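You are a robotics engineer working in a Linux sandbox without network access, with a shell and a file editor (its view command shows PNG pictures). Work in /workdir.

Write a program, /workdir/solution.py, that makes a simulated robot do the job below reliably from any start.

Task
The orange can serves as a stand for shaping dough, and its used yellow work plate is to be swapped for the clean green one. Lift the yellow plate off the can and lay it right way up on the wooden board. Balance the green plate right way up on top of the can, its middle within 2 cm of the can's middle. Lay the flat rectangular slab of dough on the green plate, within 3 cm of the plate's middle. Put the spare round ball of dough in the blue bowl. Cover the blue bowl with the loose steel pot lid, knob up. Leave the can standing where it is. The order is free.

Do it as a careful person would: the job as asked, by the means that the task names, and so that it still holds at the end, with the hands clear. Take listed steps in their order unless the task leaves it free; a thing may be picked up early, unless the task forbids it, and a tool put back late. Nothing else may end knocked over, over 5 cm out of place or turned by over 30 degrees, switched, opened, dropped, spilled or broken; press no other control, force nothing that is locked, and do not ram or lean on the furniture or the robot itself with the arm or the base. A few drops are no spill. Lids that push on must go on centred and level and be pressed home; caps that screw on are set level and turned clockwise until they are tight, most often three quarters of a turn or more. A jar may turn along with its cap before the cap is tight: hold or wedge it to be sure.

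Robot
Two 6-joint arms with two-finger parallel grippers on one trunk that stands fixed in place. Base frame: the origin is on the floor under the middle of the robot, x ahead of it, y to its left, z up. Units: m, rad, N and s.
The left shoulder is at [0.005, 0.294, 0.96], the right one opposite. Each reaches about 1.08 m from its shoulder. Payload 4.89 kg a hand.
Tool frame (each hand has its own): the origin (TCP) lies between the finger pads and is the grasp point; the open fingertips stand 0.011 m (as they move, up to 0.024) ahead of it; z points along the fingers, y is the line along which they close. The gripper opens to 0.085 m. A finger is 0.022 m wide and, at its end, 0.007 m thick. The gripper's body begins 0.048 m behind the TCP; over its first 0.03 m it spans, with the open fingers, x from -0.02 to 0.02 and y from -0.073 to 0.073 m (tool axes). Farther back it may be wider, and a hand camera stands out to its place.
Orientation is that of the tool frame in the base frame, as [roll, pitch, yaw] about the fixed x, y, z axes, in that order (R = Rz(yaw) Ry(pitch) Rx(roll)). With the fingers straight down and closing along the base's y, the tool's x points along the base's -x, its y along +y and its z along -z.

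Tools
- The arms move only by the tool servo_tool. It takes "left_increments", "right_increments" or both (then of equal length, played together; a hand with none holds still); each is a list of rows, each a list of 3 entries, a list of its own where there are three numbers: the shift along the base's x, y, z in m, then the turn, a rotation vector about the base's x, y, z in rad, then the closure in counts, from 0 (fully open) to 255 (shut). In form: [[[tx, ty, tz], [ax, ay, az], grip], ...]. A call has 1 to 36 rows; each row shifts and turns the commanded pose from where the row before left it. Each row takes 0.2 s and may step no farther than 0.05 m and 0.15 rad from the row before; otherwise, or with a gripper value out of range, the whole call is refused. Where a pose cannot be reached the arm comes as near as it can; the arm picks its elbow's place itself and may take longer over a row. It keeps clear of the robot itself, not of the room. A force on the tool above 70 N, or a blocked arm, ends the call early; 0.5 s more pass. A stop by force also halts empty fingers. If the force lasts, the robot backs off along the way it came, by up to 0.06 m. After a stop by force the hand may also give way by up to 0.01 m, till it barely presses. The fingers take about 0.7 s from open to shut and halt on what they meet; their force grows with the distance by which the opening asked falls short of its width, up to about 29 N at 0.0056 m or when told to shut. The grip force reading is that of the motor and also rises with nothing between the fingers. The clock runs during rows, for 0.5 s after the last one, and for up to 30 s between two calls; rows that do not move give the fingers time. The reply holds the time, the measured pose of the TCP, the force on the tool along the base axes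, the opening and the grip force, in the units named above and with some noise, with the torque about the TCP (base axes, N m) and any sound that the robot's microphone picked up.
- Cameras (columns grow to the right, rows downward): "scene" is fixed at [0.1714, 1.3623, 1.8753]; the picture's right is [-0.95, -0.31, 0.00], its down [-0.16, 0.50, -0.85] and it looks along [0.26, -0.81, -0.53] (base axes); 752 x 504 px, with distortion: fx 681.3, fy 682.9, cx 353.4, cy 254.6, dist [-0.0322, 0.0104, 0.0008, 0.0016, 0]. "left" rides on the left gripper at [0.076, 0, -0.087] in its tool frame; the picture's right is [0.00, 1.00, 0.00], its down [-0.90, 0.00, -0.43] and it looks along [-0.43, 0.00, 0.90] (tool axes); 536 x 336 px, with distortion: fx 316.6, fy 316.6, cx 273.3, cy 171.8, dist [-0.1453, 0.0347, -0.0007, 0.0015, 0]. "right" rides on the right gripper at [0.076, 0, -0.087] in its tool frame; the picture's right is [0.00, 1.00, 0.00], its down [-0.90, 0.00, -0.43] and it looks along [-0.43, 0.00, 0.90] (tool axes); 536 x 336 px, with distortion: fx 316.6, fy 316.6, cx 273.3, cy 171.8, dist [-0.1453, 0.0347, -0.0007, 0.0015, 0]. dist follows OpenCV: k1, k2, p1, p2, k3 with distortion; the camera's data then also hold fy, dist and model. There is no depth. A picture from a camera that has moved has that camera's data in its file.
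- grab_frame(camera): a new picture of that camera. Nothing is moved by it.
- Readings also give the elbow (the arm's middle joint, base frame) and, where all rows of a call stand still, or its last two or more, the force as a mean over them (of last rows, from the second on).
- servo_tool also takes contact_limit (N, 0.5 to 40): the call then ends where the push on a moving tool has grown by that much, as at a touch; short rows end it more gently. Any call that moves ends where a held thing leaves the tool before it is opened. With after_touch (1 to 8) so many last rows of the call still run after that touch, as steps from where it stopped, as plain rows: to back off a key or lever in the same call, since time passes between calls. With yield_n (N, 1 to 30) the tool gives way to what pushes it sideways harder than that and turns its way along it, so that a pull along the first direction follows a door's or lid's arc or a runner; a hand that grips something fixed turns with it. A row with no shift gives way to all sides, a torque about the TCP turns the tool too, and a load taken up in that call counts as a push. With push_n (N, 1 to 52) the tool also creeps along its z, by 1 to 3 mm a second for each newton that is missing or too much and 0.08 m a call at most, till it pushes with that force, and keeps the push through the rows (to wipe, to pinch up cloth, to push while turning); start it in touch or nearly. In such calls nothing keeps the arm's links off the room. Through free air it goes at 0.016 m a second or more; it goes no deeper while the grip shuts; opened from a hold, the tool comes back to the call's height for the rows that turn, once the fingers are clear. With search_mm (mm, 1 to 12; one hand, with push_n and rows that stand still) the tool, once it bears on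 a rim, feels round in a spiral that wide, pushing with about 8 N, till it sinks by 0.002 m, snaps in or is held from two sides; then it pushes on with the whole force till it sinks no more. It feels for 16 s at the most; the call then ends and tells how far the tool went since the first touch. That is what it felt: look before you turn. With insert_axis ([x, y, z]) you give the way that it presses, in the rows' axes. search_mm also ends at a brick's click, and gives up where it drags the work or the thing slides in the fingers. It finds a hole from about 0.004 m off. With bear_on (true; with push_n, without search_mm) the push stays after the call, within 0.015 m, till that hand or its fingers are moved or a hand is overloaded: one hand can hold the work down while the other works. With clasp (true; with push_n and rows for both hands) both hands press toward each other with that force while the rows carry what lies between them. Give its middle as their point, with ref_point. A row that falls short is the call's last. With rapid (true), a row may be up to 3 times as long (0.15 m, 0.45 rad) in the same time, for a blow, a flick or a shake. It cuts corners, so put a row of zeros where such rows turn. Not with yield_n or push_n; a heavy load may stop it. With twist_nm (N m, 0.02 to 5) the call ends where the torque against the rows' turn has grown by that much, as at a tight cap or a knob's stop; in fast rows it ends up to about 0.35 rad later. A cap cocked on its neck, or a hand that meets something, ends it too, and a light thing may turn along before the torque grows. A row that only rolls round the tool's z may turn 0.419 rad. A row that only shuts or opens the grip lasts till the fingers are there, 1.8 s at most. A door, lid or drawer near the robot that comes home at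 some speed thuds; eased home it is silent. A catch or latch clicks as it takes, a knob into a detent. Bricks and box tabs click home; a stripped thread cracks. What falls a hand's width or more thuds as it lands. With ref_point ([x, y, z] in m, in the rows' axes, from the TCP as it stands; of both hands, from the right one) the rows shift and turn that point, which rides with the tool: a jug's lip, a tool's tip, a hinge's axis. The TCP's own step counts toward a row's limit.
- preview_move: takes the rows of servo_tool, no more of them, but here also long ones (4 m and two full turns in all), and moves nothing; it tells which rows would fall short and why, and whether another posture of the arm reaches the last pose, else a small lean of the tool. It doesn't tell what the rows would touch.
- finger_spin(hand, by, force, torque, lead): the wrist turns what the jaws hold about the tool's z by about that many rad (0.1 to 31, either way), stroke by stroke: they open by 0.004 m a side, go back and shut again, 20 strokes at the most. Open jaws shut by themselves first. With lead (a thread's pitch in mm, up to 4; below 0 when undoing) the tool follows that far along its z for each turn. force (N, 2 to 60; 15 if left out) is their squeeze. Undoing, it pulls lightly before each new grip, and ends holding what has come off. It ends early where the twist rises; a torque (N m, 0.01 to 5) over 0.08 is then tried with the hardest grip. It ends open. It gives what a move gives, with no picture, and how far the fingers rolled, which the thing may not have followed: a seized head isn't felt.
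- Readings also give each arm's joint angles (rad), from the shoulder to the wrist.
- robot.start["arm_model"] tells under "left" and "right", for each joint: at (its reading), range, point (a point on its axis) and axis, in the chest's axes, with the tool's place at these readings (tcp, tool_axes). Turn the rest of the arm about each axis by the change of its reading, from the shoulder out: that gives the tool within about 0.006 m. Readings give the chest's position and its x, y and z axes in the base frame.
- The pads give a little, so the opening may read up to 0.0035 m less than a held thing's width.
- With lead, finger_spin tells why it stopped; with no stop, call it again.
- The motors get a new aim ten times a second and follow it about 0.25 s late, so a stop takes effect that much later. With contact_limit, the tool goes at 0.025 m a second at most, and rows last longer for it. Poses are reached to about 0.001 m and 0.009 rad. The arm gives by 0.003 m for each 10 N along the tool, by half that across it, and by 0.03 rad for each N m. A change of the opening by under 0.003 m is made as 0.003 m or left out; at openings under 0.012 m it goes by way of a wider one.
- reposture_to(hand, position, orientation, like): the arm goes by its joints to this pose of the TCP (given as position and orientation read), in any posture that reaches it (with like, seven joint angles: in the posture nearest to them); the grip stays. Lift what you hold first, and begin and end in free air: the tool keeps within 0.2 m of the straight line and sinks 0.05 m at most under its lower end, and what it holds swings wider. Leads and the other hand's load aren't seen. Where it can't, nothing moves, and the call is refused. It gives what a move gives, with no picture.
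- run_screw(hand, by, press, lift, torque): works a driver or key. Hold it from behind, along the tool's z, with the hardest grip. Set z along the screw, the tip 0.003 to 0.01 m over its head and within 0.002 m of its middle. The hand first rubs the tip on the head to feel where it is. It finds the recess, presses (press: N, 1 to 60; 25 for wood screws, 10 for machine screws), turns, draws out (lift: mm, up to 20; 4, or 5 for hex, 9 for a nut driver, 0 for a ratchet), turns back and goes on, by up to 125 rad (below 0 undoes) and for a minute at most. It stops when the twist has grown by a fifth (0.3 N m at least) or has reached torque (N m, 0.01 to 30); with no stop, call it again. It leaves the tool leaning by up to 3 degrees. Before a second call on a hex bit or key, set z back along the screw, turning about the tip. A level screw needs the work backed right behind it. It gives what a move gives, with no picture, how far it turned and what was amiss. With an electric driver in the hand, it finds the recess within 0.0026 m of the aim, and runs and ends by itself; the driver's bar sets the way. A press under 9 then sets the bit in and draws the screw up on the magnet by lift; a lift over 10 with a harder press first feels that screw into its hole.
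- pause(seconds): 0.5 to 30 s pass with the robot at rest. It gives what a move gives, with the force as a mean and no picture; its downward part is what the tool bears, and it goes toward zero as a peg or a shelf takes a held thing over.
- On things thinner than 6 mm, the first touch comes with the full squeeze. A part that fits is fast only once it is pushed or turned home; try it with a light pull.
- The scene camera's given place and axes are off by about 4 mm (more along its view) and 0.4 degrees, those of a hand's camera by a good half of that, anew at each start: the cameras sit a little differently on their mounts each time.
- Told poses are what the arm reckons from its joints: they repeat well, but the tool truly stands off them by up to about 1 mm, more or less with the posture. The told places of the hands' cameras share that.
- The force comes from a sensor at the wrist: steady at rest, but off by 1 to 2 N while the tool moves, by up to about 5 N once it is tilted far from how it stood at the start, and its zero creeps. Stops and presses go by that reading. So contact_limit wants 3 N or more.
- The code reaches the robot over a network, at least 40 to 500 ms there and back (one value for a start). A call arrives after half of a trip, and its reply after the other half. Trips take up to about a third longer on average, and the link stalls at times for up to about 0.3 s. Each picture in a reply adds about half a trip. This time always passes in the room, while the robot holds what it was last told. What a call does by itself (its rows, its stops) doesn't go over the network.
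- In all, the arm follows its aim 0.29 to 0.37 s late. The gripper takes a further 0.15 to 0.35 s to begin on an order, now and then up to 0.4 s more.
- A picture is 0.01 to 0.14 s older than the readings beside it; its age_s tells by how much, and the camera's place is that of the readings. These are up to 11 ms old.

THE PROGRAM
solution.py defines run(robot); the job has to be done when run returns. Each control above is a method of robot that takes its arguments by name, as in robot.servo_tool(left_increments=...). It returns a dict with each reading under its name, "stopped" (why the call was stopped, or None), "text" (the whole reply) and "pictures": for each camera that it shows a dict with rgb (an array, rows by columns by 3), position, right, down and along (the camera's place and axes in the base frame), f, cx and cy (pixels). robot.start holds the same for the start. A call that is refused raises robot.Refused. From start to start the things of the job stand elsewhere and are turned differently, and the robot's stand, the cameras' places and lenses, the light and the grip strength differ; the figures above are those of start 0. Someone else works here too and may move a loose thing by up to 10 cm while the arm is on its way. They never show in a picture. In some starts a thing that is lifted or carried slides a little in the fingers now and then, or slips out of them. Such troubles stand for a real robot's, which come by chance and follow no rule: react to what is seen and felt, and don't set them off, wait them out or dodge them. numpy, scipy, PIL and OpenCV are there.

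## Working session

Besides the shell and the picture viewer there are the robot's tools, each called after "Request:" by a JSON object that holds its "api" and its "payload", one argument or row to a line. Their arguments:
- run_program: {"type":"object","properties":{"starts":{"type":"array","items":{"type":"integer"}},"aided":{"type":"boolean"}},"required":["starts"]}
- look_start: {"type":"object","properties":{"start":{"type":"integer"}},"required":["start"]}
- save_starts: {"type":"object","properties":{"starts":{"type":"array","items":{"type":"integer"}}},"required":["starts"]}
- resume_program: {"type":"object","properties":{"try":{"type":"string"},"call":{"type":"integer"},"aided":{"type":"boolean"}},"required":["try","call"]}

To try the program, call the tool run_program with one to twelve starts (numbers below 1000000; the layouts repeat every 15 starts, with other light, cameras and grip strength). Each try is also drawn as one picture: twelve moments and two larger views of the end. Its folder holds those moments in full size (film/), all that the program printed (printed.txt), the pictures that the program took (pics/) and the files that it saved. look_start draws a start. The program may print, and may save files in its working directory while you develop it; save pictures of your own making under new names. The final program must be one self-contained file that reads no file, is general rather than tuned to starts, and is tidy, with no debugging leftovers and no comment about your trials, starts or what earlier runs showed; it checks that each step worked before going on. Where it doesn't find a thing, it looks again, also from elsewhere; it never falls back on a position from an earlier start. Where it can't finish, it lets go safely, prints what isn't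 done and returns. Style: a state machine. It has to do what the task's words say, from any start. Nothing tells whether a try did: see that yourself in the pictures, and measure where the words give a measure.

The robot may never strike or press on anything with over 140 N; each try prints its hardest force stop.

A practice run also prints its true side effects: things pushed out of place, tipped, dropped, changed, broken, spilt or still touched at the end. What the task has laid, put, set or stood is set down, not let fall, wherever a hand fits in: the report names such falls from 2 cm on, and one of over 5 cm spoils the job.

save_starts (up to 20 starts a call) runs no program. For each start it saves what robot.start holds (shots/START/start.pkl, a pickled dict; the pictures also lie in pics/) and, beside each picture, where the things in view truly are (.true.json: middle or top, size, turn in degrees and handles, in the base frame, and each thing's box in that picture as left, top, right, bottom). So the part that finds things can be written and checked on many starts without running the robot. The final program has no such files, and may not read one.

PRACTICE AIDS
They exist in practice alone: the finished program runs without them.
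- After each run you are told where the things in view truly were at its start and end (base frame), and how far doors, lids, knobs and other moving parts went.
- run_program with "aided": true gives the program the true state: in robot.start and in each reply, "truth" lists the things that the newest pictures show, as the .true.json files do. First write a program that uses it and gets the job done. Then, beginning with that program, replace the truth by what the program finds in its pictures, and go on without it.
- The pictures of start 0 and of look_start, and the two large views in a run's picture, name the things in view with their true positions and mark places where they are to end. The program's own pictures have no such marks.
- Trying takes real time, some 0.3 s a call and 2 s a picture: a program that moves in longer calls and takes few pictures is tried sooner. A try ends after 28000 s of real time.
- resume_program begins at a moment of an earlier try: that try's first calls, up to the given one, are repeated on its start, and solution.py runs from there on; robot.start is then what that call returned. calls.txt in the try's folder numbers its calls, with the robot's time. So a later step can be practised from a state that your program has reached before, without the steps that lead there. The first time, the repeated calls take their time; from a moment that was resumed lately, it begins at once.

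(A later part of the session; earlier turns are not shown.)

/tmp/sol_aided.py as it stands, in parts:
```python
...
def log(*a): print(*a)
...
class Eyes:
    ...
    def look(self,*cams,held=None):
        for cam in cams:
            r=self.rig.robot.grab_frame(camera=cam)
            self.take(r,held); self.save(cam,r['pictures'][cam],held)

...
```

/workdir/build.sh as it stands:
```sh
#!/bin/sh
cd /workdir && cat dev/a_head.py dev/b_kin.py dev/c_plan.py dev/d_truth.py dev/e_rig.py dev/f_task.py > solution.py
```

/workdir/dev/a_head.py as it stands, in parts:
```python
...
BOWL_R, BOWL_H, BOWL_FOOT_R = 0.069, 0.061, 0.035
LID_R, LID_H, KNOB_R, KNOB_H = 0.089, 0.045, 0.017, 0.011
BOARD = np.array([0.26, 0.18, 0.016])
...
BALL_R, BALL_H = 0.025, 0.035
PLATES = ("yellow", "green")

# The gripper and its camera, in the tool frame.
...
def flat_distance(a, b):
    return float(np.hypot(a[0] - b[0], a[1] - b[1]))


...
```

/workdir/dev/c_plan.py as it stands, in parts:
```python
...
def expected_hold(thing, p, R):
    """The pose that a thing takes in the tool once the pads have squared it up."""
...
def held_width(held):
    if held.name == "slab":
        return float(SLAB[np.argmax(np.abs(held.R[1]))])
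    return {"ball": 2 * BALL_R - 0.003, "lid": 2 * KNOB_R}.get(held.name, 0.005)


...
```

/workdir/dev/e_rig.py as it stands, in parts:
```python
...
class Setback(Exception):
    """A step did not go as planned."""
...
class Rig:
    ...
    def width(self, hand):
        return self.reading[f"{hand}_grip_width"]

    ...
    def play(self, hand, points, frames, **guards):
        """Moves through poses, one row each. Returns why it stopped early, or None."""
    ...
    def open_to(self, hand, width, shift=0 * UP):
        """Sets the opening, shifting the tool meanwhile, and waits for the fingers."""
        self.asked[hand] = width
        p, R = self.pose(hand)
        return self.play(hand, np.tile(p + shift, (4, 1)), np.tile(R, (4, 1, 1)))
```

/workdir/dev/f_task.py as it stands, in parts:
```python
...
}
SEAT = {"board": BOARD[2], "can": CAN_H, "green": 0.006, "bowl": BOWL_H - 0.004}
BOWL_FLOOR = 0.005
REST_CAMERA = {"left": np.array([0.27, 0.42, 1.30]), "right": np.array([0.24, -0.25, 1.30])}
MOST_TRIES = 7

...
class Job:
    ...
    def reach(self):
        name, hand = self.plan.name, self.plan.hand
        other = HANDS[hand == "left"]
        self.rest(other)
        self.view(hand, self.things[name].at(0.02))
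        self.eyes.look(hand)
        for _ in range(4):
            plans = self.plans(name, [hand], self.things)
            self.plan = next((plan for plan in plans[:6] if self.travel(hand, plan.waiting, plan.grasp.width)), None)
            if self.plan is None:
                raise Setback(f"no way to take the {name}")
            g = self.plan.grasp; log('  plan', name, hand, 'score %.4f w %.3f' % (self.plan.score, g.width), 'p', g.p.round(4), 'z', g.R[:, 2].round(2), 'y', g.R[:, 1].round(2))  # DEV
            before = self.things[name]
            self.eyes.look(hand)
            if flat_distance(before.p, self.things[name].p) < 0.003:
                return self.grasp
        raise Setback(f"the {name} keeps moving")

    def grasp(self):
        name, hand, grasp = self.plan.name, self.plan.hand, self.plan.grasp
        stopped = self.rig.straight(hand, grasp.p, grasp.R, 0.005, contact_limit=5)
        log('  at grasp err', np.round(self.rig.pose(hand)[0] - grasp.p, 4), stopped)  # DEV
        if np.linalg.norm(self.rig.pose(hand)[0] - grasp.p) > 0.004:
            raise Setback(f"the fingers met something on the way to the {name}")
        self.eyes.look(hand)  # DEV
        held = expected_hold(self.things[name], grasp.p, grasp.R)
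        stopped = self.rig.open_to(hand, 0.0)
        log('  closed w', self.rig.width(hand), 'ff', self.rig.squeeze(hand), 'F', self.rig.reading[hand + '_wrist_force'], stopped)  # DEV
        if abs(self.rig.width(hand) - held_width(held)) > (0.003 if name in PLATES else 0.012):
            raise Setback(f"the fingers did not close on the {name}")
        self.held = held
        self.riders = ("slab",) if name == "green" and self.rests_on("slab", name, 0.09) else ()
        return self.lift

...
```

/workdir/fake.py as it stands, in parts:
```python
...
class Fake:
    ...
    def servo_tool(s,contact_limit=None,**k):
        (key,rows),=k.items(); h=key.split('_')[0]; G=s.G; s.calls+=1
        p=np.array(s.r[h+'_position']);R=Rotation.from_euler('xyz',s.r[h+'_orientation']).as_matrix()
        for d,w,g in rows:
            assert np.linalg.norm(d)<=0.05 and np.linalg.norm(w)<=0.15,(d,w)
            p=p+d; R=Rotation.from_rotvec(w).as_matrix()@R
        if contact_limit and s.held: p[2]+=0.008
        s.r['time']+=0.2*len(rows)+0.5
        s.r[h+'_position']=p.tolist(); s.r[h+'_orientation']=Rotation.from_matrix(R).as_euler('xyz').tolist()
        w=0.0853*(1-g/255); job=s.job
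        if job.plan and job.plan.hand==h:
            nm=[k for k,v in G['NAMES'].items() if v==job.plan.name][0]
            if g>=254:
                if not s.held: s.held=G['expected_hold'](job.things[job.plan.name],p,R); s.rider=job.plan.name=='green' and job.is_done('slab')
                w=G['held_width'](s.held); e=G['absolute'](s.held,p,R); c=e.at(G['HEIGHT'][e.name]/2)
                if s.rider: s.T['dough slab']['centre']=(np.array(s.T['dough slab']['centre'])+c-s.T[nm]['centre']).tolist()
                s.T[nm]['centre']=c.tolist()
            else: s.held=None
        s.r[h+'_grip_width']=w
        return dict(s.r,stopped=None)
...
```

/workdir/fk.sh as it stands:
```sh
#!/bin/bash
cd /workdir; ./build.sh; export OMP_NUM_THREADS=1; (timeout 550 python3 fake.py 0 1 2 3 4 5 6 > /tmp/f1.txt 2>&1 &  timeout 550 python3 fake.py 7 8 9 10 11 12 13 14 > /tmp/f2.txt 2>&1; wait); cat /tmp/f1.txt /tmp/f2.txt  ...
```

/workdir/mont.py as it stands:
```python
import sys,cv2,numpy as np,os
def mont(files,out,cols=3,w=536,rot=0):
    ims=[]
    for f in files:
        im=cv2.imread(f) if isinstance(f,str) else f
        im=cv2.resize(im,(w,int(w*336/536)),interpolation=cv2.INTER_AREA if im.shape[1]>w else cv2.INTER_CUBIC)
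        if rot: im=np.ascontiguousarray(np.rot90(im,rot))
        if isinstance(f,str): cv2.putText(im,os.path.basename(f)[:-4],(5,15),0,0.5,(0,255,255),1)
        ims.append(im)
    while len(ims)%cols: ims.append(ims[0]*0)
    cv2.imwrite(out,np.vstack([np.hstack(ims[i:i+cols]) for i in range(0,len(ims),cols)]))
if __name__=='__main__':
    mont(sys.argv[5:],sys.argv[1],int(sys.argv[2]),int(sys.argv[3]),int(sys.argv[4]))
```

View /workdir/view/m1.png

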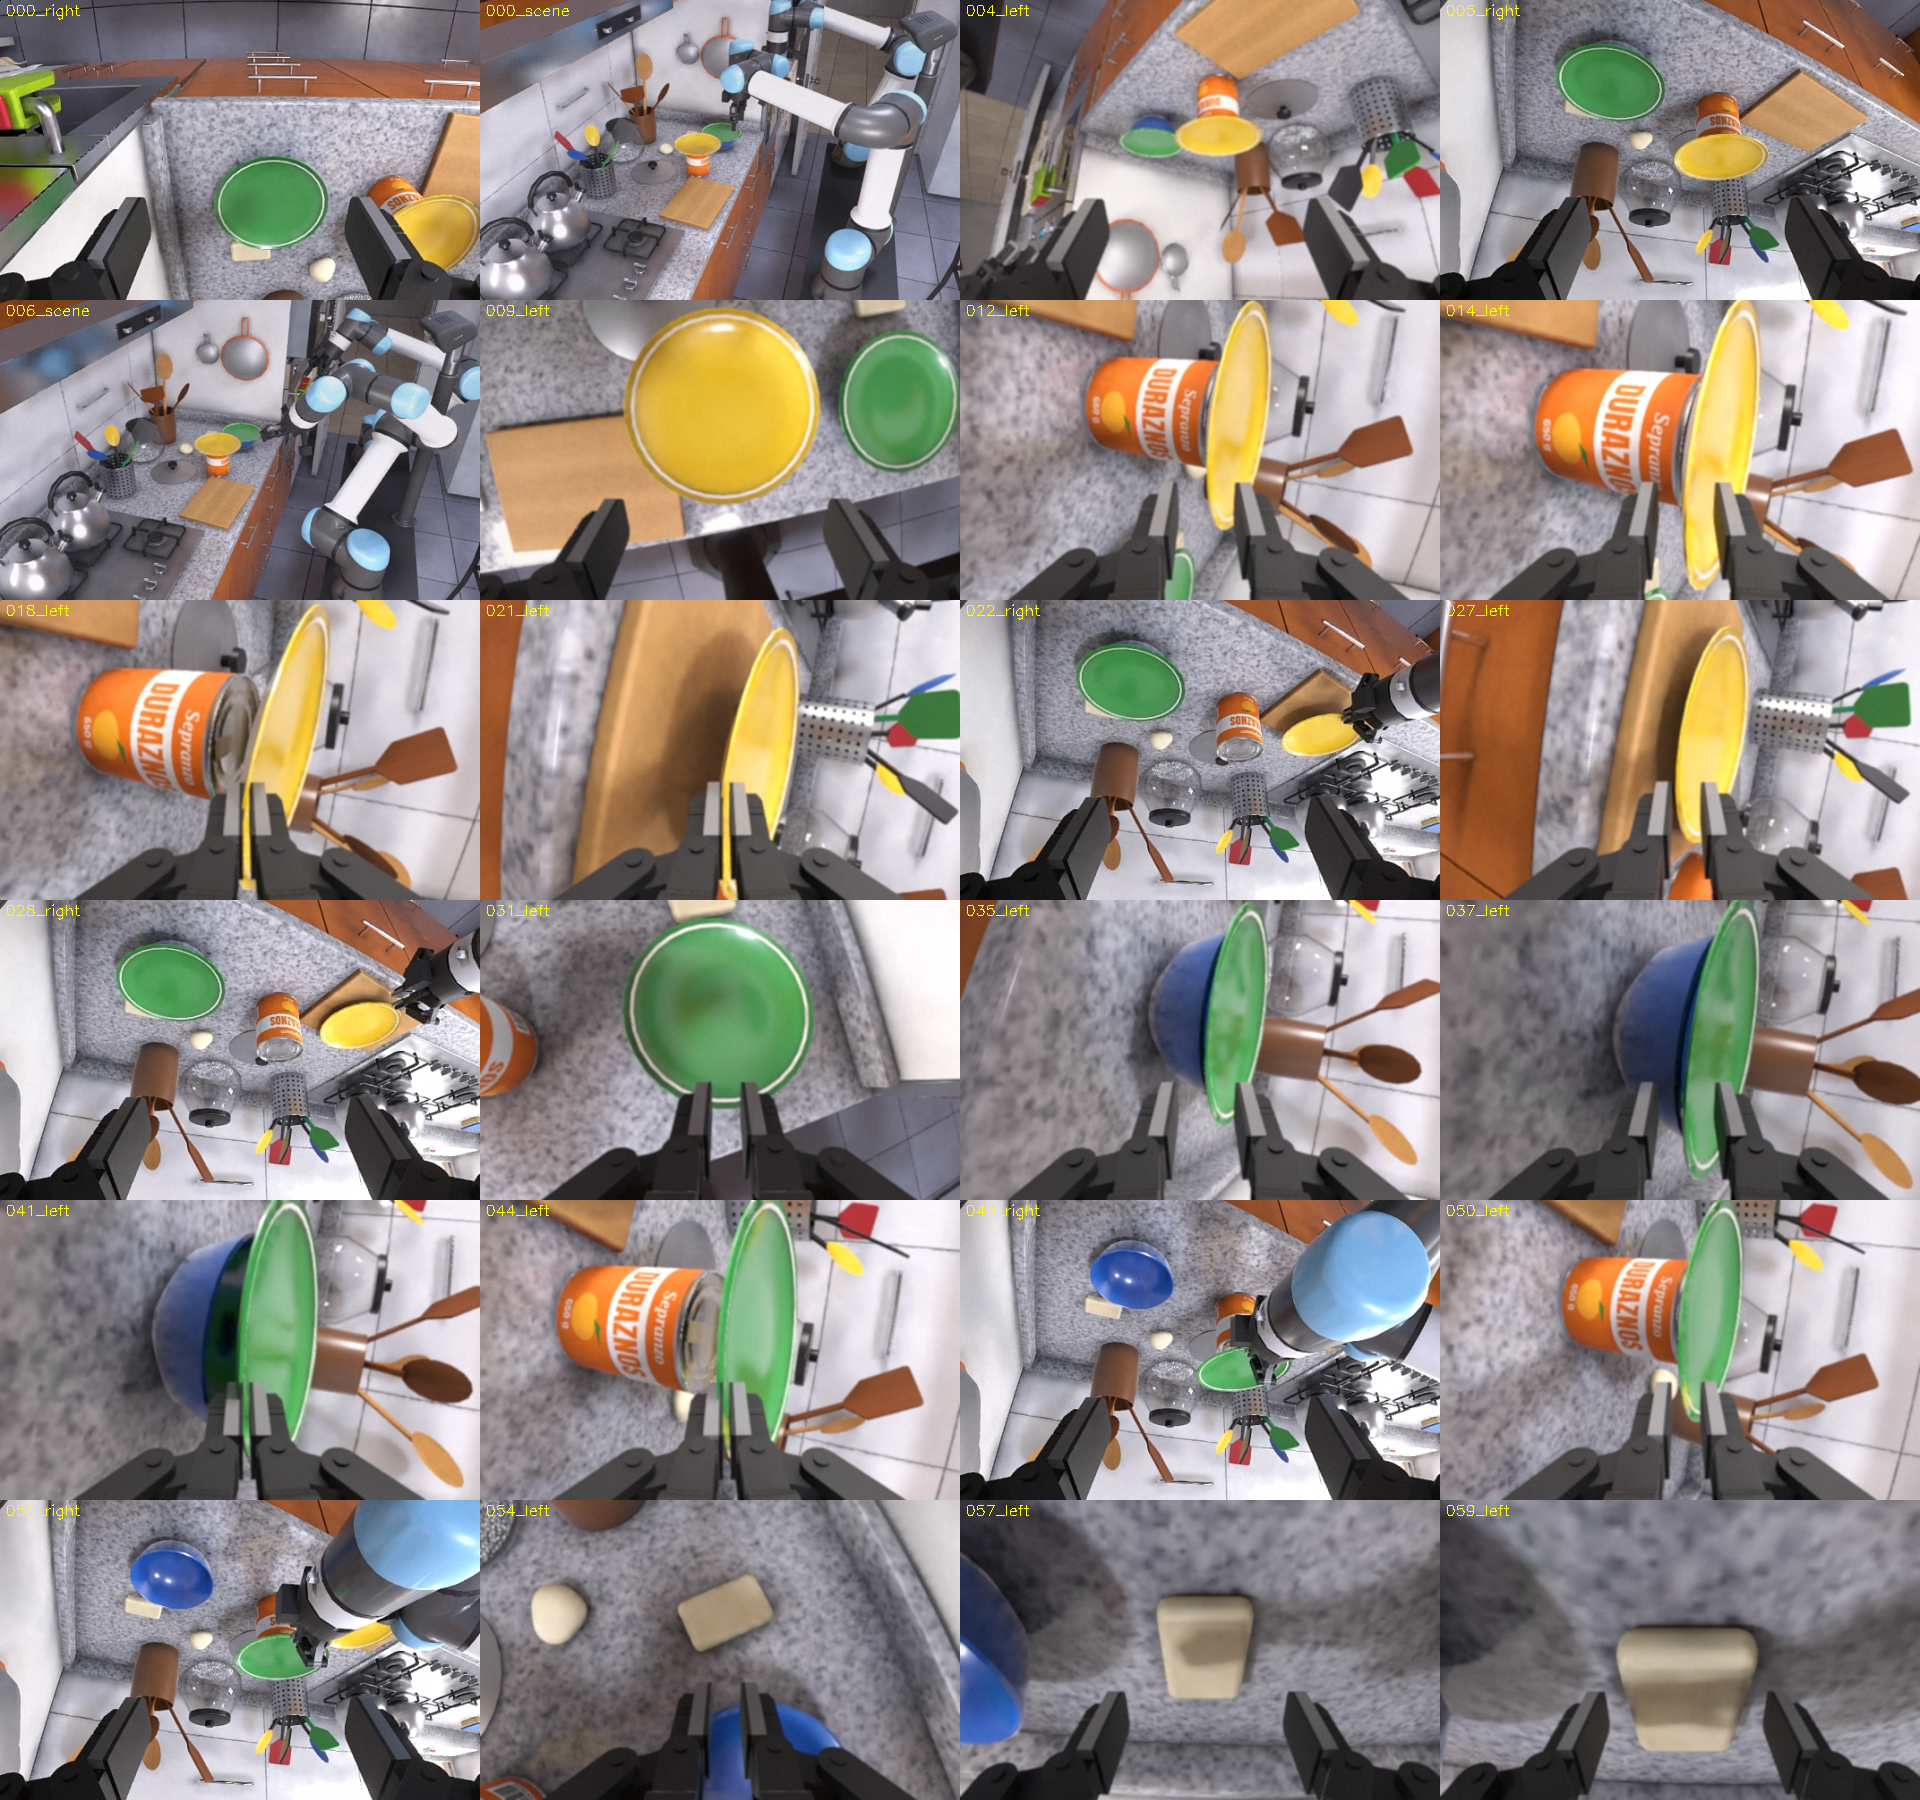

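```bash
cd /workdir && python3 mont.py view/m1.png 4 480 0 $(ls runs/004_start0/pics/*.png | tail -20)
```

```text
(no output)
```

View /workdir/view/m1.png

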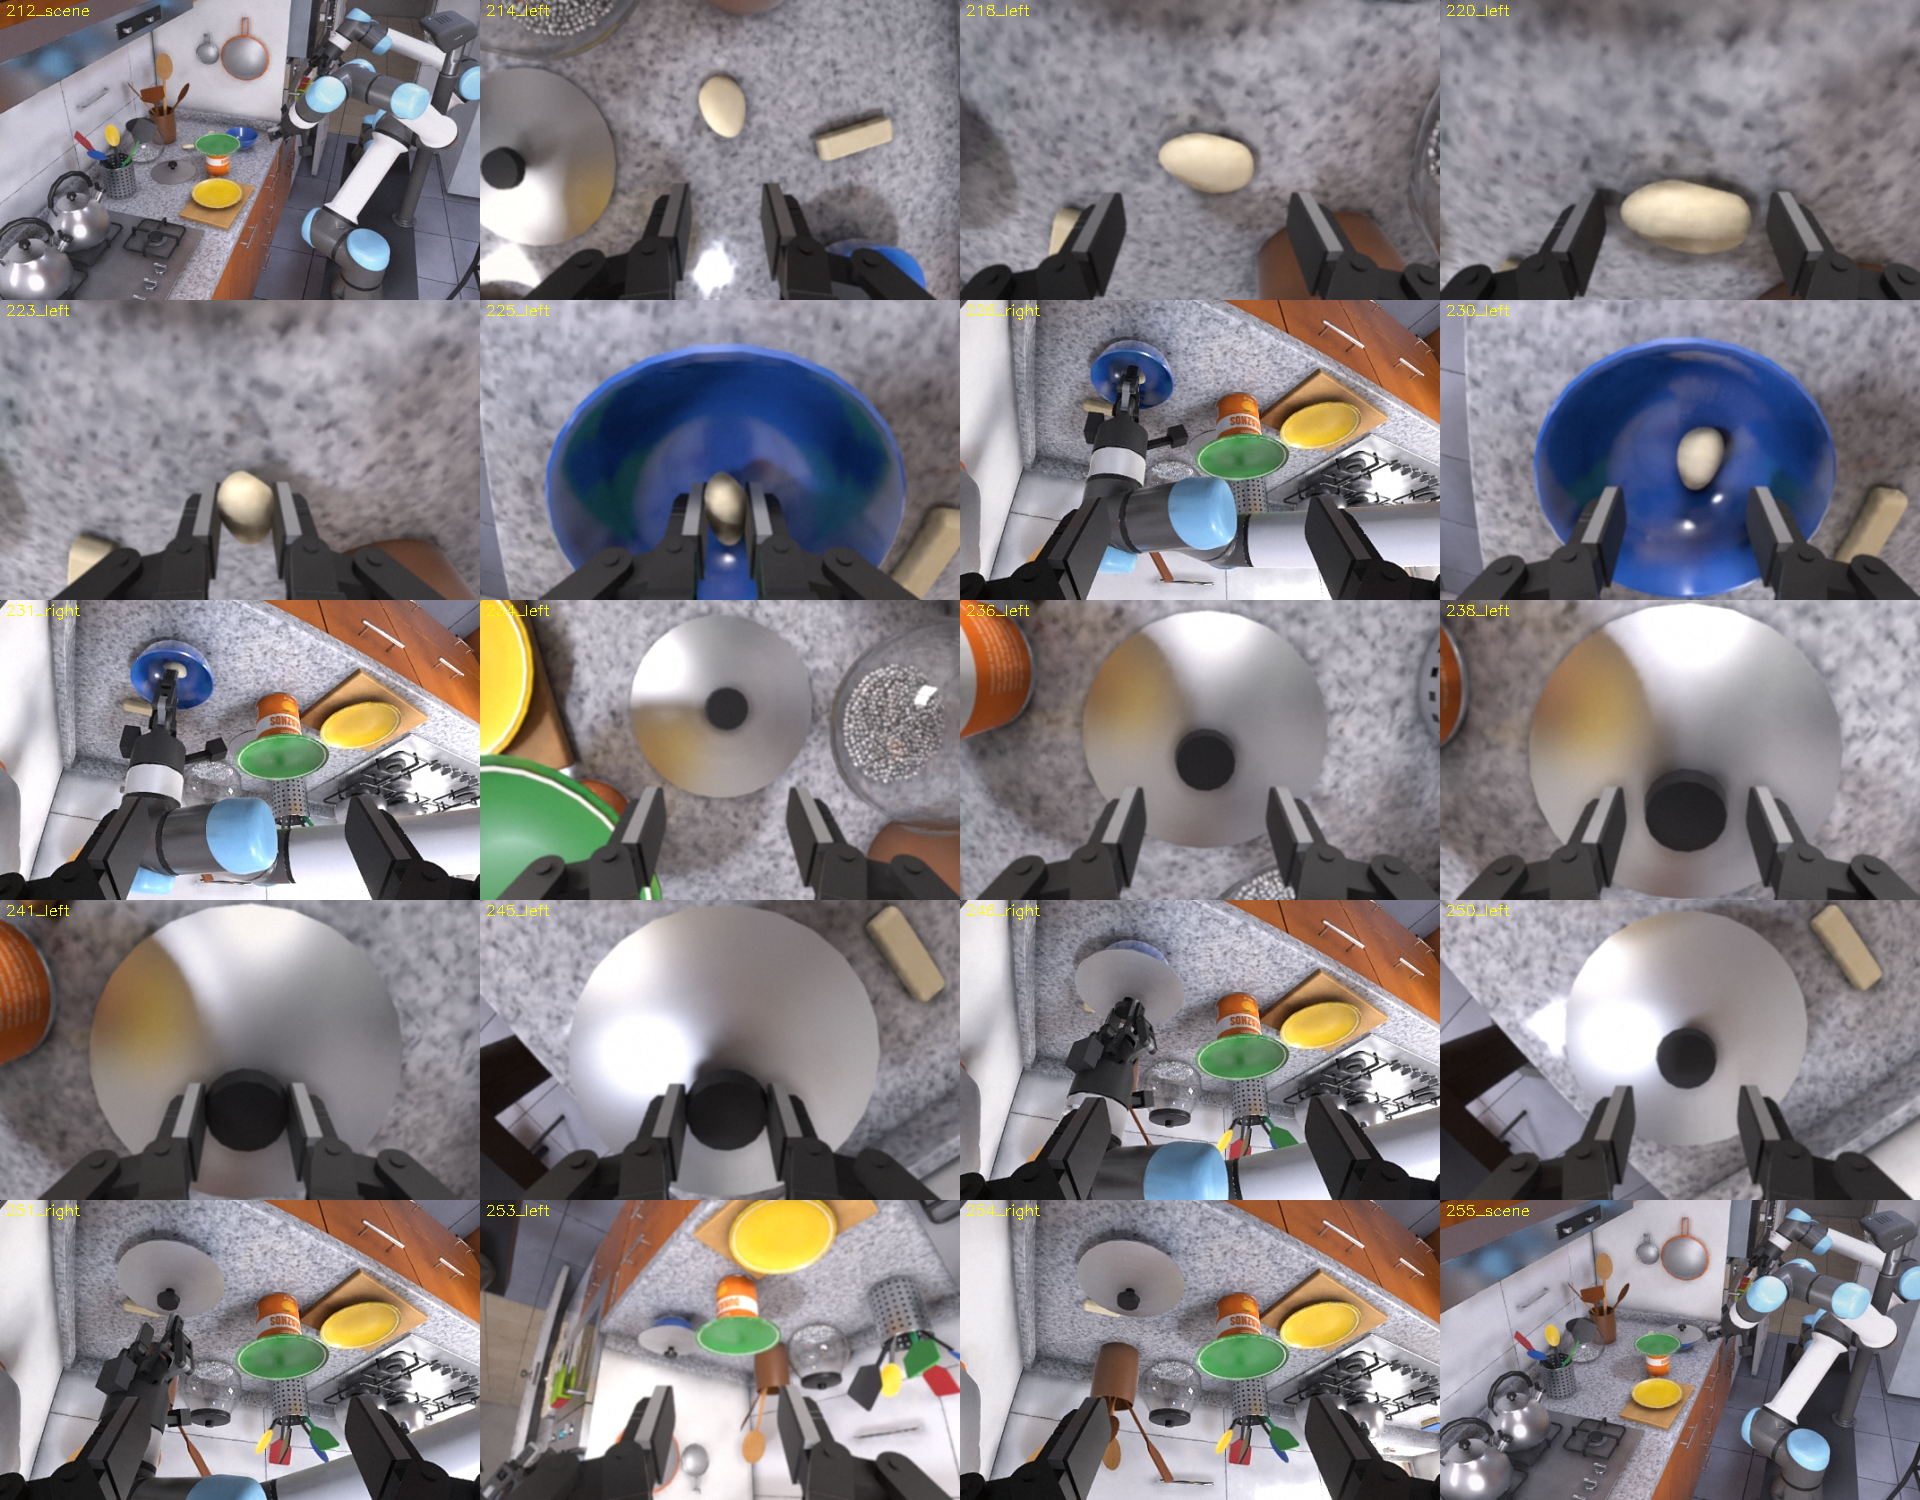

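```bash
cd /workdir && python3 - <<'EOF'
import re
s=open('dev/f_task.py').read()
s=s.replace('''        self.eyes.look(hand)  # DEV
        held = expected_hold(self.things[name], grasp.p, grasp.R)
        stopped = self.rig.open_to(hand, 0.0)
''','''        before = self.things[name]
        self.eyes.look(hand)
        if flat_distance(before.p, self.things[name].p) > 0.005:
            raise Setback(f"the {name} has moved")
        held = expected_hold(self.things[name], grasp.p, grasp.R)
        if name in DOUGH:
            for squeeze in np.arange(-0.002, 0.0125, 0.0035):
                stopped = self.rig.open_to(hand, min(held_width(held) - squeeze, float(grasp.width) - 0.0035))
                log('    squeeze', self.rig.asked[hand], self.rig.width(hand), self.rig.squeeze(hand), stopped)  # DEV
                if self.rig.squeeze(hand) > 2.0 and squeeze > 0:
                    break
        else:
            stopped = self.rig.open_to(hand, 0.0)
''')
s=s.replace("MOST_TRIES = 7","MOST_TRIES = 4")
s=s.replace('"bowl": BOWL_H - 0.004}','"bowl": BOWL_H}')
open('dev/f_task.py','w').write(s)
s=open('dev/a_head.py').read()
s=s.replace('PLATES = ("yellow", "green")','PLATES = ("yellow", "green")\nDOUGH = ("slab", "ball")').replace("0.089, 0.045, 0.017, 0.011","0.089, 0.045, 0.019, 0.011")
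open('dev/a_head.py','w').write(s)
s=open('dev/e_rig.py').read()
s=s.replace('''        return self.play(hand, np.tile(p + shift, (4, 1)), np.tile(R, (4, 1, 1)))''','''        rows = 4 if shift.any() else 1
        return self.play(hand, np.tile(p + shift, (rows, 1)), np.tile(R, (rows, 1, 1)))''')
open('dev/e_rig.py','w').write(s)
s=open('dev/c_plan.py').read()
s=s.replace('''{"ball": 2 * BALL_R - 0.003,''','''{"ball": 2 * BALL_R - 0.002,''')
open('dev/c_plan.py','w').write(s)
s=open('fake.py').read()
s=s.replace("if g>=254:","dough=job.plan.name in G['DOUGH']; size=G['held_width'](G['expected_hold'](job.things[job.plan.name],p,R)) if not s.held else G['held_width'](s.held)\n            s.r[h+'_finger_force']=0\n            if g>=254 or (dough and w<size-0.004 and (s.held or np.linalg.norm(p-job.plan.grasp.p)<0.004)):\n                s.r[h+'_finger_force']=3")
open('fake.py','w').write(s)
EOF
./fk.sh
```

```text
 start 0| rrt 54| no route left [ 0.572 -0.046 1.064] [0.0091 0.0155]| rrt 16| rrt 1| squeeze 0.052000000000000005 0.05184901960784314 0 None| squeeze 0.0485 0.04850392156862745 0 None| squeeze 0.045000000000000005 0.05 3 None| squeeze 0.05 0.04984196078431372 0 None| squeeze 0.0465 0.046496862745098046 0 None| squeeze 0.043000000000000003 0.048 3 None| rrt 64| rrt 12|cpu 22.922435998916626 calls 56 time 167.6|
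 start 1| squeeze 0.052000000000000005 0.05184901960784314 0 None| squeeze 0.0485 0.04850392156862745 0 None| squeeze 0.045000000000000005 0.05 3 None| rrt 12| rrt 3| rrt 4| squeeze 0.05 0.04984196078431372 0 None| squeeze 0.0465 0.046496862745098046 0 None| squeeze 0.043000000000000003 0.048 3 None| rrt 4| rrt 29|cpu 19.051767349243164 calls 62 time 191.19999999999996|
 start 2| squeeze 0.052000000000000005 0.05184901960784314 0 None| squeeze 0.0485 0.04850392156862745 0 None| squeeze 0.045000000000000005 0.05 3 None| rrt 0| rrt 0| rrt 0| squeeze 0.05 0.04984196078431372 0 None| squeeze 0.0465 0.046496862745098046 0 None| squeeze 0.043000000000000003 0.048 3 None| rrt 0| rrt 0|cpu 16.262068271636963 calls 64 time 211.79999999999995|
 start 3| no route left [0.614 0.121 0.971] [0.018 0.0181]| rrt 10| rrt 0| rrt 1| squeeze 0.052000000000000005 0.05184901960784314 0 None| squeeze 0.0485 0.04850392156862745 0 None| squeeze 0.045000000000000005 0.05 3 None| rrt 0| rrt 9| squeeze 0.05 0.04984196078431372 0 None| squeeze 0.0465 0.046496862745098046 0 None| squeeze 0.043000000000000003 0.048 3 None| rrt 2| rrt 0|cpu 17.06337881088257 calls 62 time 203.2|
 start 4| rrt 0| rrt 8| squeeze 0.052000000000000005 0.05184901960784314 0 None| squeeze 0.0485 0.04850392156862745 0 None| squeeze 0.045000000000000005 0.05 3 None| squeeze 0.05 0.04984196078431372 0 None| squeeze 0.0465 0.046496862745098046 0 None| squeeze 0.043000000000000003 0.048 3 None| rrt 0| rrt 0| rrt 9|cpu 18.73657536506653 calls 60 time 189.6|
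 start 5| squeeze 0.052000000000000005 0.05184901960784314 0 None| squeeze 0.0485 0.04850392156862745 0 None| squeeze 0.045000000000000005 0.05 3 None| rrt 12| squeeze 0.05 0.04984196078431372 0 None| squeeze 0.0465 0.046496862745098046 0 None| squeeze 0.043000000000000003 0.048 3 None| rrt 29| rrt 0| rrt 9|cpu 17.429369926452637 calls 58 time 176.00000000000003|
 start 6| squeeze 0.052000000000000005 0.05184901960784314 0 None| squeeze 0.0485 0.04850392156862745 0 None| squeeze 0.045000000000000005 0.05 3 None| squeeze 0.05 0.04984196078431372 0 None| squeeze 0.0465 0.046496862745098046 0 None| squeeze 0.043000000000000003 0.048 3 None| rrt 2| rrt 0|cpu 15.321506977081299 calls 58 time 178.00000000000003|
 start 7| squeeze 0.052000000000000005 0.05184901960784314 0 None| squeeze 0.0485 0.04850392156862745 0 None| squeeze 0.045000000000000005 0.05 3 None| squeeze 0.05 0.04984196078431372 0 None| squeeze 0.0465 0.046496862745098046 0 None| squeeze 0.043000000000000003 0.048 3 None| rrt 0| rrt 0|cpu 16.033705711364746 calls 58 time 173.79999999999998|
 start 8| rrt 0| squeeze 0.052000000000000005 0.05184901960784314 0 None| squeeze 0.0485 0.04850392156862745 0 None| squeeze 0.045000000000000005 0.05 3 None| squeeze 0.05 0.04984196078431372 0 None| squeeze 0.0465 0.046496862745098046 0 None| squeeze 0.043000000000000003 0.048 3 None| rrt 0| rrt 0|cpu 17.335306406021118 calls 59 time 183.7|
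 start 9| squeeze 0.052000000000000005 0.05184901960784314 0 None| squeeze 0.0485 0.04850392156862745 0 None| squeeze 0.045000000000000005 0.05 3 None| rrt 0| rrt 11| squeeze 0.05 0.04984196078431372 0 None| squeeze 0.0465 0.046496862745098046 0 None| squeeze 0.043000000000000003 0.048 3 None| rrt 0| rrt 0| rrt 9|cpu 18.35182809829712 calls 62 time 209.19999999999993|
 start 10| rrt 0| no route left [0.53 0.167 0.971] [0.018 0.0191]| no route left [0.541 0.161 0.971] [0.018 0.0252]| no route left [0.552 0.157 0.971] [0.018 0.0252]| rrt 12| squeeze 0.052000000000000005 0.05184901960784314 0 None| squeeze 0.0485 0.04850392156862745 0 None| squeeze 0.045000000000000005 0.05 3 None| squeeze 0.05 0.04984196078431372 0 None| squeeze 0.0465 0.046496862745098046 0 None| squeeze 0.043000000000000003 0.048 3 None| rrt 4| rrt 29|cpu 22.453312635421753 calls 58 time 184.4|
 start 11| squeeze 0.052000000000000005 0.05184901960784314 0 None| squeeze 0.0485 0.04850392156862745 0 None| squeeze 0.045000000000000005 0.05 3 None| rrt 29| rrt 10| rrt 3| rrt 4| squeeze 0.05 0.04984196078431372 0 None| squeeze 0.0465 0.046496862745098046 0 None| squeeze 0.043000000000000003 0.048 3 None| rrt 4| rrt 29|cpu 18.875178337097168 calls 60 time 191.79999999999998|
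 start 12| rrt 0| squeeze 0.052000000000000005 0.05184901960784314 0 None| squeeze 0.0485 0.04850392156862745 0 None| squeeze 0.045000000000000005 0.05 3 None| squeeze 0.05 0.04984196078431372 0 None| squeeze 0.0465 0.046496862745098046 0 None| squeeze 0.043000000000000003 0.048 3 None| rrt 8| rrt 12|cpu 19.60655164718628 calls 56 time 167.59999999999997|
 start 13| rrt 3| rrt 3| rrt 0| squeeze 0.0818 0.08195490196078432 0 None| squeeze 0.0785 0.07860980392156863 0 None| squeeze 0.075 0.08 3 None| squeeze 0.05 0.04984196078431372 0 None| squeeze 0.0465 0.046496862745098046 0 None| squeeze 0.043000000000000003 0.048 3 None| rrt 4| rrt 29|cpu 15.726496458053589 calls 58 time 173.60000000000002|
 start 14| rrt 10| rrt 0| rrt 1| squeeze 0.052000000000000005 0.05184901960784314 0 None| squeeze 0.0485 0.04850392156862745 0 None| squeeze 0.045000000000000005 0.05 3 None| rrt 9| squeeze 0.05 0.04984196078431372 0 None| squeeze 0.0465 0.046496862745098046 0 None| squeeze 0.043000000000000003 0.048 3 None| rrt 2| rrt 0|cpu 15.823270320892334 calls 60 time 188.39999999999998|
```

Request:
{"api": "run_program", "payload": {
  "starts": [2,4,5,6,7,8,9,10,11,12,13,14],
  "aided": true
}}

```text
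start 2: the program ran to its end; ended at 349 s after 150 calls; force stops 0; side effects: dough ball broken; dough slab broken; picture: runs/007_start2/film.png
truly, at the start (base frame, m): fruit plate middle [0.73, -0.02, 1.026], turned -90.0 degrees; wooden board middle [0.71, 0.2, 0.908], turned 0.0 degrees; bread plate middle [0.7, -0.25, 0.964], turned -90.0 degrees; peach can middle [0.73, -0.02, 0.957], turned -90.0 degrees; dough slab middle [0.793, -0.122, 0.909], turned -155.0 degrees; dough ball middle [0.907, -0.127, 0.917], turned -91.0 degrees; soup bowl middle [0.7, -0.25, 0.931], turned -90.0 degrees; pot lid middle [0.895, 0.04, 0.922], turned -90.0 degrees; strainer middle [0.75, -0.423, 1.291], turned -90.0 degrees; silicone pot grip middle [0.5, -0.543, 1.051], turned -90.0 degrees; silicone pot grip middle [0.5, -0.626, 1.051], turned -90.0 degrees; tea strainer middle [0.92, -0.435, 1.279], turned -90.0 degrees
truly, at the end (base frame, m): fruit plate middle [0.709, 0.2, 0.927], turned -78.0 degrees; wooden board middle [0.71, 0.2, 0.908], turned 0.0 degrees; bread plate middle [0.729, -0.018, 1.026], turned -87.0 degrees; peach can middle [0.73, -0.02, 0.957], turned -90.0 degrees; dough slab middle [0.729, -0.016, 1.033], turned 146.0 degrees; soup bowl middle [0.7, -0.25, 0.931], turned -90.0 degrees; pot lid middle [0.701, -0.251, 0.984], turned -105.0 degrees; silicone pot grip middle [0.5, -0.543, 1.051], turned -90.0 degrees; oven function knob middle [0.541, -0.578, 1.18], turned to 0.0 degrees (shut 0.0, open 120.0)
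truly, parts that move: oven function knob turns from 0 (shut) to 120 (open) degrees: 0 at the start, 0 to 0 on the way, 0 at the end; front right gas knob turns from 0 (shut) to 180 (open) degrees: 0 at the start, 0 to 0 on the way, 0 at the end; back right gas knob turns from 0 (shut) to 180 (open) degrees: 0 at the start, 0 to 0 on the way, 0 at the end; kettle whistle turns from 0 (shut) to 70 (open) degrees: -0 at the start, -0 to -0 on the way, -0 at the end; back middle gas knob turns from 0 (shut) to 180 (open) degrees: 0 at the start, 0 to 0 on the way, 0 at the end; utensil unit top drawer slides from 0 (shut) to 430 (open) mm: 0 at the start, 0 to 0 on the way, 0 at the end; utensil unit second drawer slides from 0 (shut) to 430 (open) mm: 0 at the start, 0 to 0 on the way, 0 at the end; oven door turns from 0 (shut) to 88 (open) degrees: -0 at the start, -0 to -0 on the way, -0 at the end
one
STATE lift ('ball', 'right') 263.2
    held ball true-expected [ 0.0014 -0.0009 -0.0004] tilt 23 exp 1 w 0.04 ff 3.1
STATE carry ('ball', 'right') 264.8
    rrt 0
  travel right [ 0.708 -0.256  0.959] err [ 0.0003  0.     -0.001 ] legs [(34, 0.0168), (24, 0.0239), (32, 0.0177), (6, 0.0091)] None
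  place score 0.0010 p [ 0.7081 -0.2557  0.9344] z [ 0.18 -0.1  -0.98]
    held ball true-expected [0.0018 0.0018 0.0004] tilt 36 exp 14 w 0.04 ff 3.4
    held ball true-expected [0.0028 0.0018 0.0004] tilt 36 exp 14 w 0.04 ff 3.4
STATE set_down ('ball', 'right') 275.2
  down err [0.001  0.0006 0.0042] F [0.2, 0.1, 0.1] w 0.04 stopped in row 8 (right hand): the force on the tool changed by as much as was asked; the commanded pose now lies on the row's line, as far along as the tool got
    MOVED ball [ 0.713 -0.26   0.912] -> [ 0.714 -0.259  0.906] yaw -62.0 tilt 13
STATE choose ('ball', 'right') 281.4
STATE reach ('lid', 'left') 281.4
  travel right [ 0.348 -0.216  1.279] err [ 0.0003 -0.0002 -0.0005] legs [(20, 0.015), (130, 0.0211)] None
  travel left [0.836 0.044 1.071] err [ 0.0003 -0.0002 -0.0001] legs [(191, 0.0195)] None
  travel left [0.879 0.068 0.994] err [-0.0007  0.0002 -0.0007] legs [(7, 0.0251), (169, 0.0228), (19, 0.0137), (4, 0.0169)] None
  plan lid left score 0.0127 w 0.055 p [0.8916 0.046  0.9509] z [ 0.25 -0.43 -0.87] y [-0.87 -0.5   0.  ]
STATE grasp ('lid', 'left') 314.2
  at grasp err [-0.0003  0.0002  0.0002] None
  closed w 0.0378 ff 35.5 F [-0.2, 0.3, -1.0] None
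STATE lift ('lid', 'left') 319.6
    held lid true-expected [ 0.0004 -0.001   0.0006] tilt 0 exp 0 w 0.0378 ff 35.7
STATE carry ('lid', 'left') 321.2
    rrt 0
  travel left [ 0.698 -0.243  1.037] err [0.0003 0.0003 0.0007] legs [(15, 0.0023), (12, 0.0137), (4, 0.0134), (7, 0.0147), (44, 0.0214), (32, 0.0228), (12, 0.0297)] None
  place score 0.0127 p [ 0.6982 -0.2433  1.0124] z [ 0.13 -0.48 -0.87]
    held lid true-expected [ 0.0006 -0.0003  0.0008] tilt 0 exp 0 w 0.0378 ff 35.8
    held lid true-expected [ 0.0006 -0.0003  0.0008] tilt 0 exp 0 w 0.0378 ff 35.8
STATE set_down ('lid', 'left') 333.6
  down err [ 0.0005  0.     -0.0005] F [-1.1, 0.6, 0.2] w 0.0378 stopped in row 9 (left hand): the force on the tool changed by as much as was asked; the commanded pose now lies on the row's line, as far along as the tool got
STATE choose ('lid', 'left') 340.1
STATE finish ('lid', 'left') 340.1
  travel left [0.349 0.336 1.292] err [-0.0007 -0.0001  0.    ] legs [(207, 0.0316)] None

start 4: the program ran to its end; ended at 244 s after 107 calls; force stops 0; side effects: dough ball broken; picture: runs/007_start4/film.png
truly, at the start (base frame, m): fruit plate middle [0.68, -0.07, 1.026], turned -90.0 degrees; wooden board middle [0.603, 0.166, 0.908], turned 2.0 degrees; bread plate middle [0.65, -0.3, 0.964], turned -90.0 degrees; peach can middle [0.68, -0.07, 0.957], turned -90.0 degrees; dough slab middle [0.778, -0.235, 0.909], turned -1.0 degrees; dough ball middle [0.857, -0.177, 0.917], turned -91.0 degrees; soup bowl middle [0.65, -0.3, 0.931], turned -90.0 degrees; pot lid middle [0.845, -0.01, 0.922], turned -90.0 degrees; strainer middle [0.7, -0.473, 1.291], turned -90.0 degrees; oven function knob middle [0.491, -0.628, 1.18], turned to 0.0 degrees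 (shut 0.0, open 120.0); silicone pot grip middle [0.45, -0.593, 1.051], turned -90.0 degrees; silicone pot grip middle [0.45, -0.676, 1.051], turned -90.0 degrees; tea strainer middle [0.87, -0.485, 1.279], turned -90.0 degrees
truly, at the end (base frame, m): fruit plate middle [0.602, 0.165, 0.927], turned -51.0 degrees; wooden board middle [0.603, 0.166, 0.908], turned 2.0 degrees; bread plate middle [0.682, -0.07, 1.026], turned -65.0 degrees; peach can middle [0.68, -0.07, 0.957], turned -90.0 degrees; dough slab middle [0.682, -0.071, 1.033], turned 15.0 degrees; soup bowl middle [0.65, -0.3, 0.931], turned -90.0 degrees; pot lid middle [0.65, -0.301, 0.984], turned -112.0 degrees; strainer middle [0.7, -0.473, 1.291], turned -90.0 degrees; silicone pot grip middle [0.45, -0.593, 1.051], turned -90.0 degrees; oven function knob middle [0.491, -0.628, 1.18], turned to 0.0 degrees (shut 0.0, open 120.0)
truly, parts that move: oven function knob turns from 0 (shut) to 120 (open) degrees: 0 at the start, 0 to 0 on the way, 0 at the end; utensil unit top drawer slides from 0 (shut) to 430 (open) mm: 0 at the start, 0 to 0 on the way, 0 at the end; front right gas knob turns from 0 (shut) to 180 (open) degrees: 0 at the start, 0 to 0 on the way, 0 at the end; utensil unit second drawer slides from 0 (shut) to 430 (open) mm: 0 at the start, 0 to 0 on the way, 0 at the end
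.0418 ff 6.3 F [0.9, 1.0, 2.9] None
STATE lift ('ball', 'right') 161.8
    held ball true-expected [-0.0006 -0.0007 -0.0013] tilt 14 exp 0 w 0.0418 ff 5.9
STATE carry ('ball', 'right') 163.4
    rrt 0
  travel right [ 0.659 -0.306  0.964] err [-0.0004 -0.0009 -0.    ] legs [(35, 0.0168), (18, 0.0265), (34, 0.0167), (4, 0.0084)] None
  place score 0.0007 p [ 0.6588 -0.3061  0.9394] z [ 0.11 -0.07 -0.99]
    held ball true-expected [ 0.0005 -0.0004 -0.0005] tilt 19 exp 7 w 0.0418 ff 6.1
    held ball true-expected [ 0.0005 -0.0004 -0.0005] tilt 19 exp 7 w 0.0418 ff 6.1
STATE set_down ('ball', 'right') 173.5
  down err [ 0.      0.     -0.0049] F [0.2, 0.0, -0.4] w 0.041 stopped in row 9 (right hand): the force on the tool changed by as much as was asked; the commanded pose now lies on the row's line, as far along as the tool got
    MOVED ball [ 0.662 -0.308  0.907] -> [ 0.659 -0.307  0.906] yaw -125.0 tilt 13
STATE choose ('ball', 'right') 180.2
STATE reach ('lid', 'right') 180.2
    rrt 0
  travel right [ 0.798 -0.05   1.07 ] err [ 0.0002  0.0006 -0.0004] legs [(22, 0.0128), (70, 0.0224), (24, 0.0159)] None
  travel right [ 0.837 -0.007  1.002] err [-0.0002 -0.0006  0.0005] legs [(8, 0.0164), (174, 0.0197), (7, 0.0208)] None
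  plan lid right score 0.0147 w 0.055 p [ 0.8433 -0.0094  0.9527] z [ 0.12 -0.04 -0.99] y [-0.34 -0.94  0.  ]
STATE grasp ('lid', 'right') 207.4
  at grasp err [0.0005 0.0004 0.0004] None
  closed w 0.0374 ff 30.3 F [-0.1, -0.2, 0.2] None
STATE lift ('lid', 'right') 212.8
    held lid true-expected [-0.0007 -0.0004  0.0002] tilt 0 exp 0 w 0.0374 ff 30.5
STATE carry ('lid', 'right') 214.4
    rrt 9
  travel right [ 0.649 -0.299  1.039] err [0.0001 0.0005 0.0002] legs [(15, 0.0129), (14, 0.0157), (15, 0.0197), (6, 0.0153), (5, 0.0158), (21, 0.0212), (62, 0.0199), (12, 0.016)] None
  place score 0.0123 p [ 0.6487 -0.2987  1.0142] z [ 0.09 -0.09 -0.99]
    held lid true-expected [-0.0001  0.0007 -0.0007] tilt 1 exp 0 w 0.0374 ff 30.4
    held lid true-expected [-0.0001 -0.0003 -0.0007] tilt 1 exp 0 w 0.0374 ff 30.4
STATE set_down ('lid', 'right') 230.6
  down err [-0.0001 -0.0007  0.0013] F [0.6, -0.1, -0.6] w 0.0374 stopped in row 9 (right hand): the force on the tool changed by as much as was asked; the commanded pose now lies on the row's line, as far along as the tool got
STATE choose ('lid', 'right') 237.0
STATE finish ('lid', 'right') 237.0
  travel right [ 0.349 -0.223  1.272] err [ 0.0001 -0.0001  0.001 ] legs [(112, 0.0212)] None

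start 5: the program ran to its end; ended at 245 s after 104 calls; force stops 0; side effects: none; picture: runs/007_start5/film.png
truly, at the start (base frame, m): fruit plate middle [0.63, -0.07, 1.026], turned -90.0 degrees; wooden board middle [0.61, 0.15, 0.908], turned 0.0 degrees; bread plate middle [0.6, -0.3, 0.964], turned -90.0 degrees; peach can middle [0.63, -0.07, 0.957], turned -90.0 degrees; dough slab middle [0.71, -0.235, 0.909], turned 81.0 degrees; dough ball middle [0.807, -0.177, 0.917], turned -91.0 degrees; soup bowl middle [0.6, -0.3, 0.931], turned -90.0 degrees; pot lid middle [0.795, -0.01, 0.922], turned -90.0 degrees; strainer middle [0.65, -0.473, 1.291], turned -90.0 degrees; silicone pot grip middle [0.4, -0.592, 1.051], turned -90.0 degrees; tea strainer middle [0.82, -0.484, 1.279], turned -90.0 degrees; wooden spoon middle [0.897, -0.248, 1.05], turned -162.0 degrees
truly, at the end (base frame, m): fruit plate middle [0.609, 0.149, 0.927], turned -57.0 degrees; wooden board middle [0.61, 0.15, 0.908], turned 0.0 degrees; bread plate middle [0.629, -0.07, 1.026], turned -65.0 degrees; peach can middle [0.63, -0.07, 0.957], turned -90.0 degrees; dough slab middle [0.629, -0.07, 1.033], turned 98.0 degrees; soup bowl middle [0.6, -0.3, 0.931], turned -90.0 degrees; pot lid middle [0.6, -0.3, 0.984], turned -115.0 degrees; strainer middle [0.65, -0.473, 1.291], turned -90.0 degrees; silicone pot grip middle [0.4, -0.592, 1.051], turned -90.0 degrees; oven function knob middle [0.441, -0.628, 1.18], turned to 0.0 degrees (shut 0.0, open 120.0)
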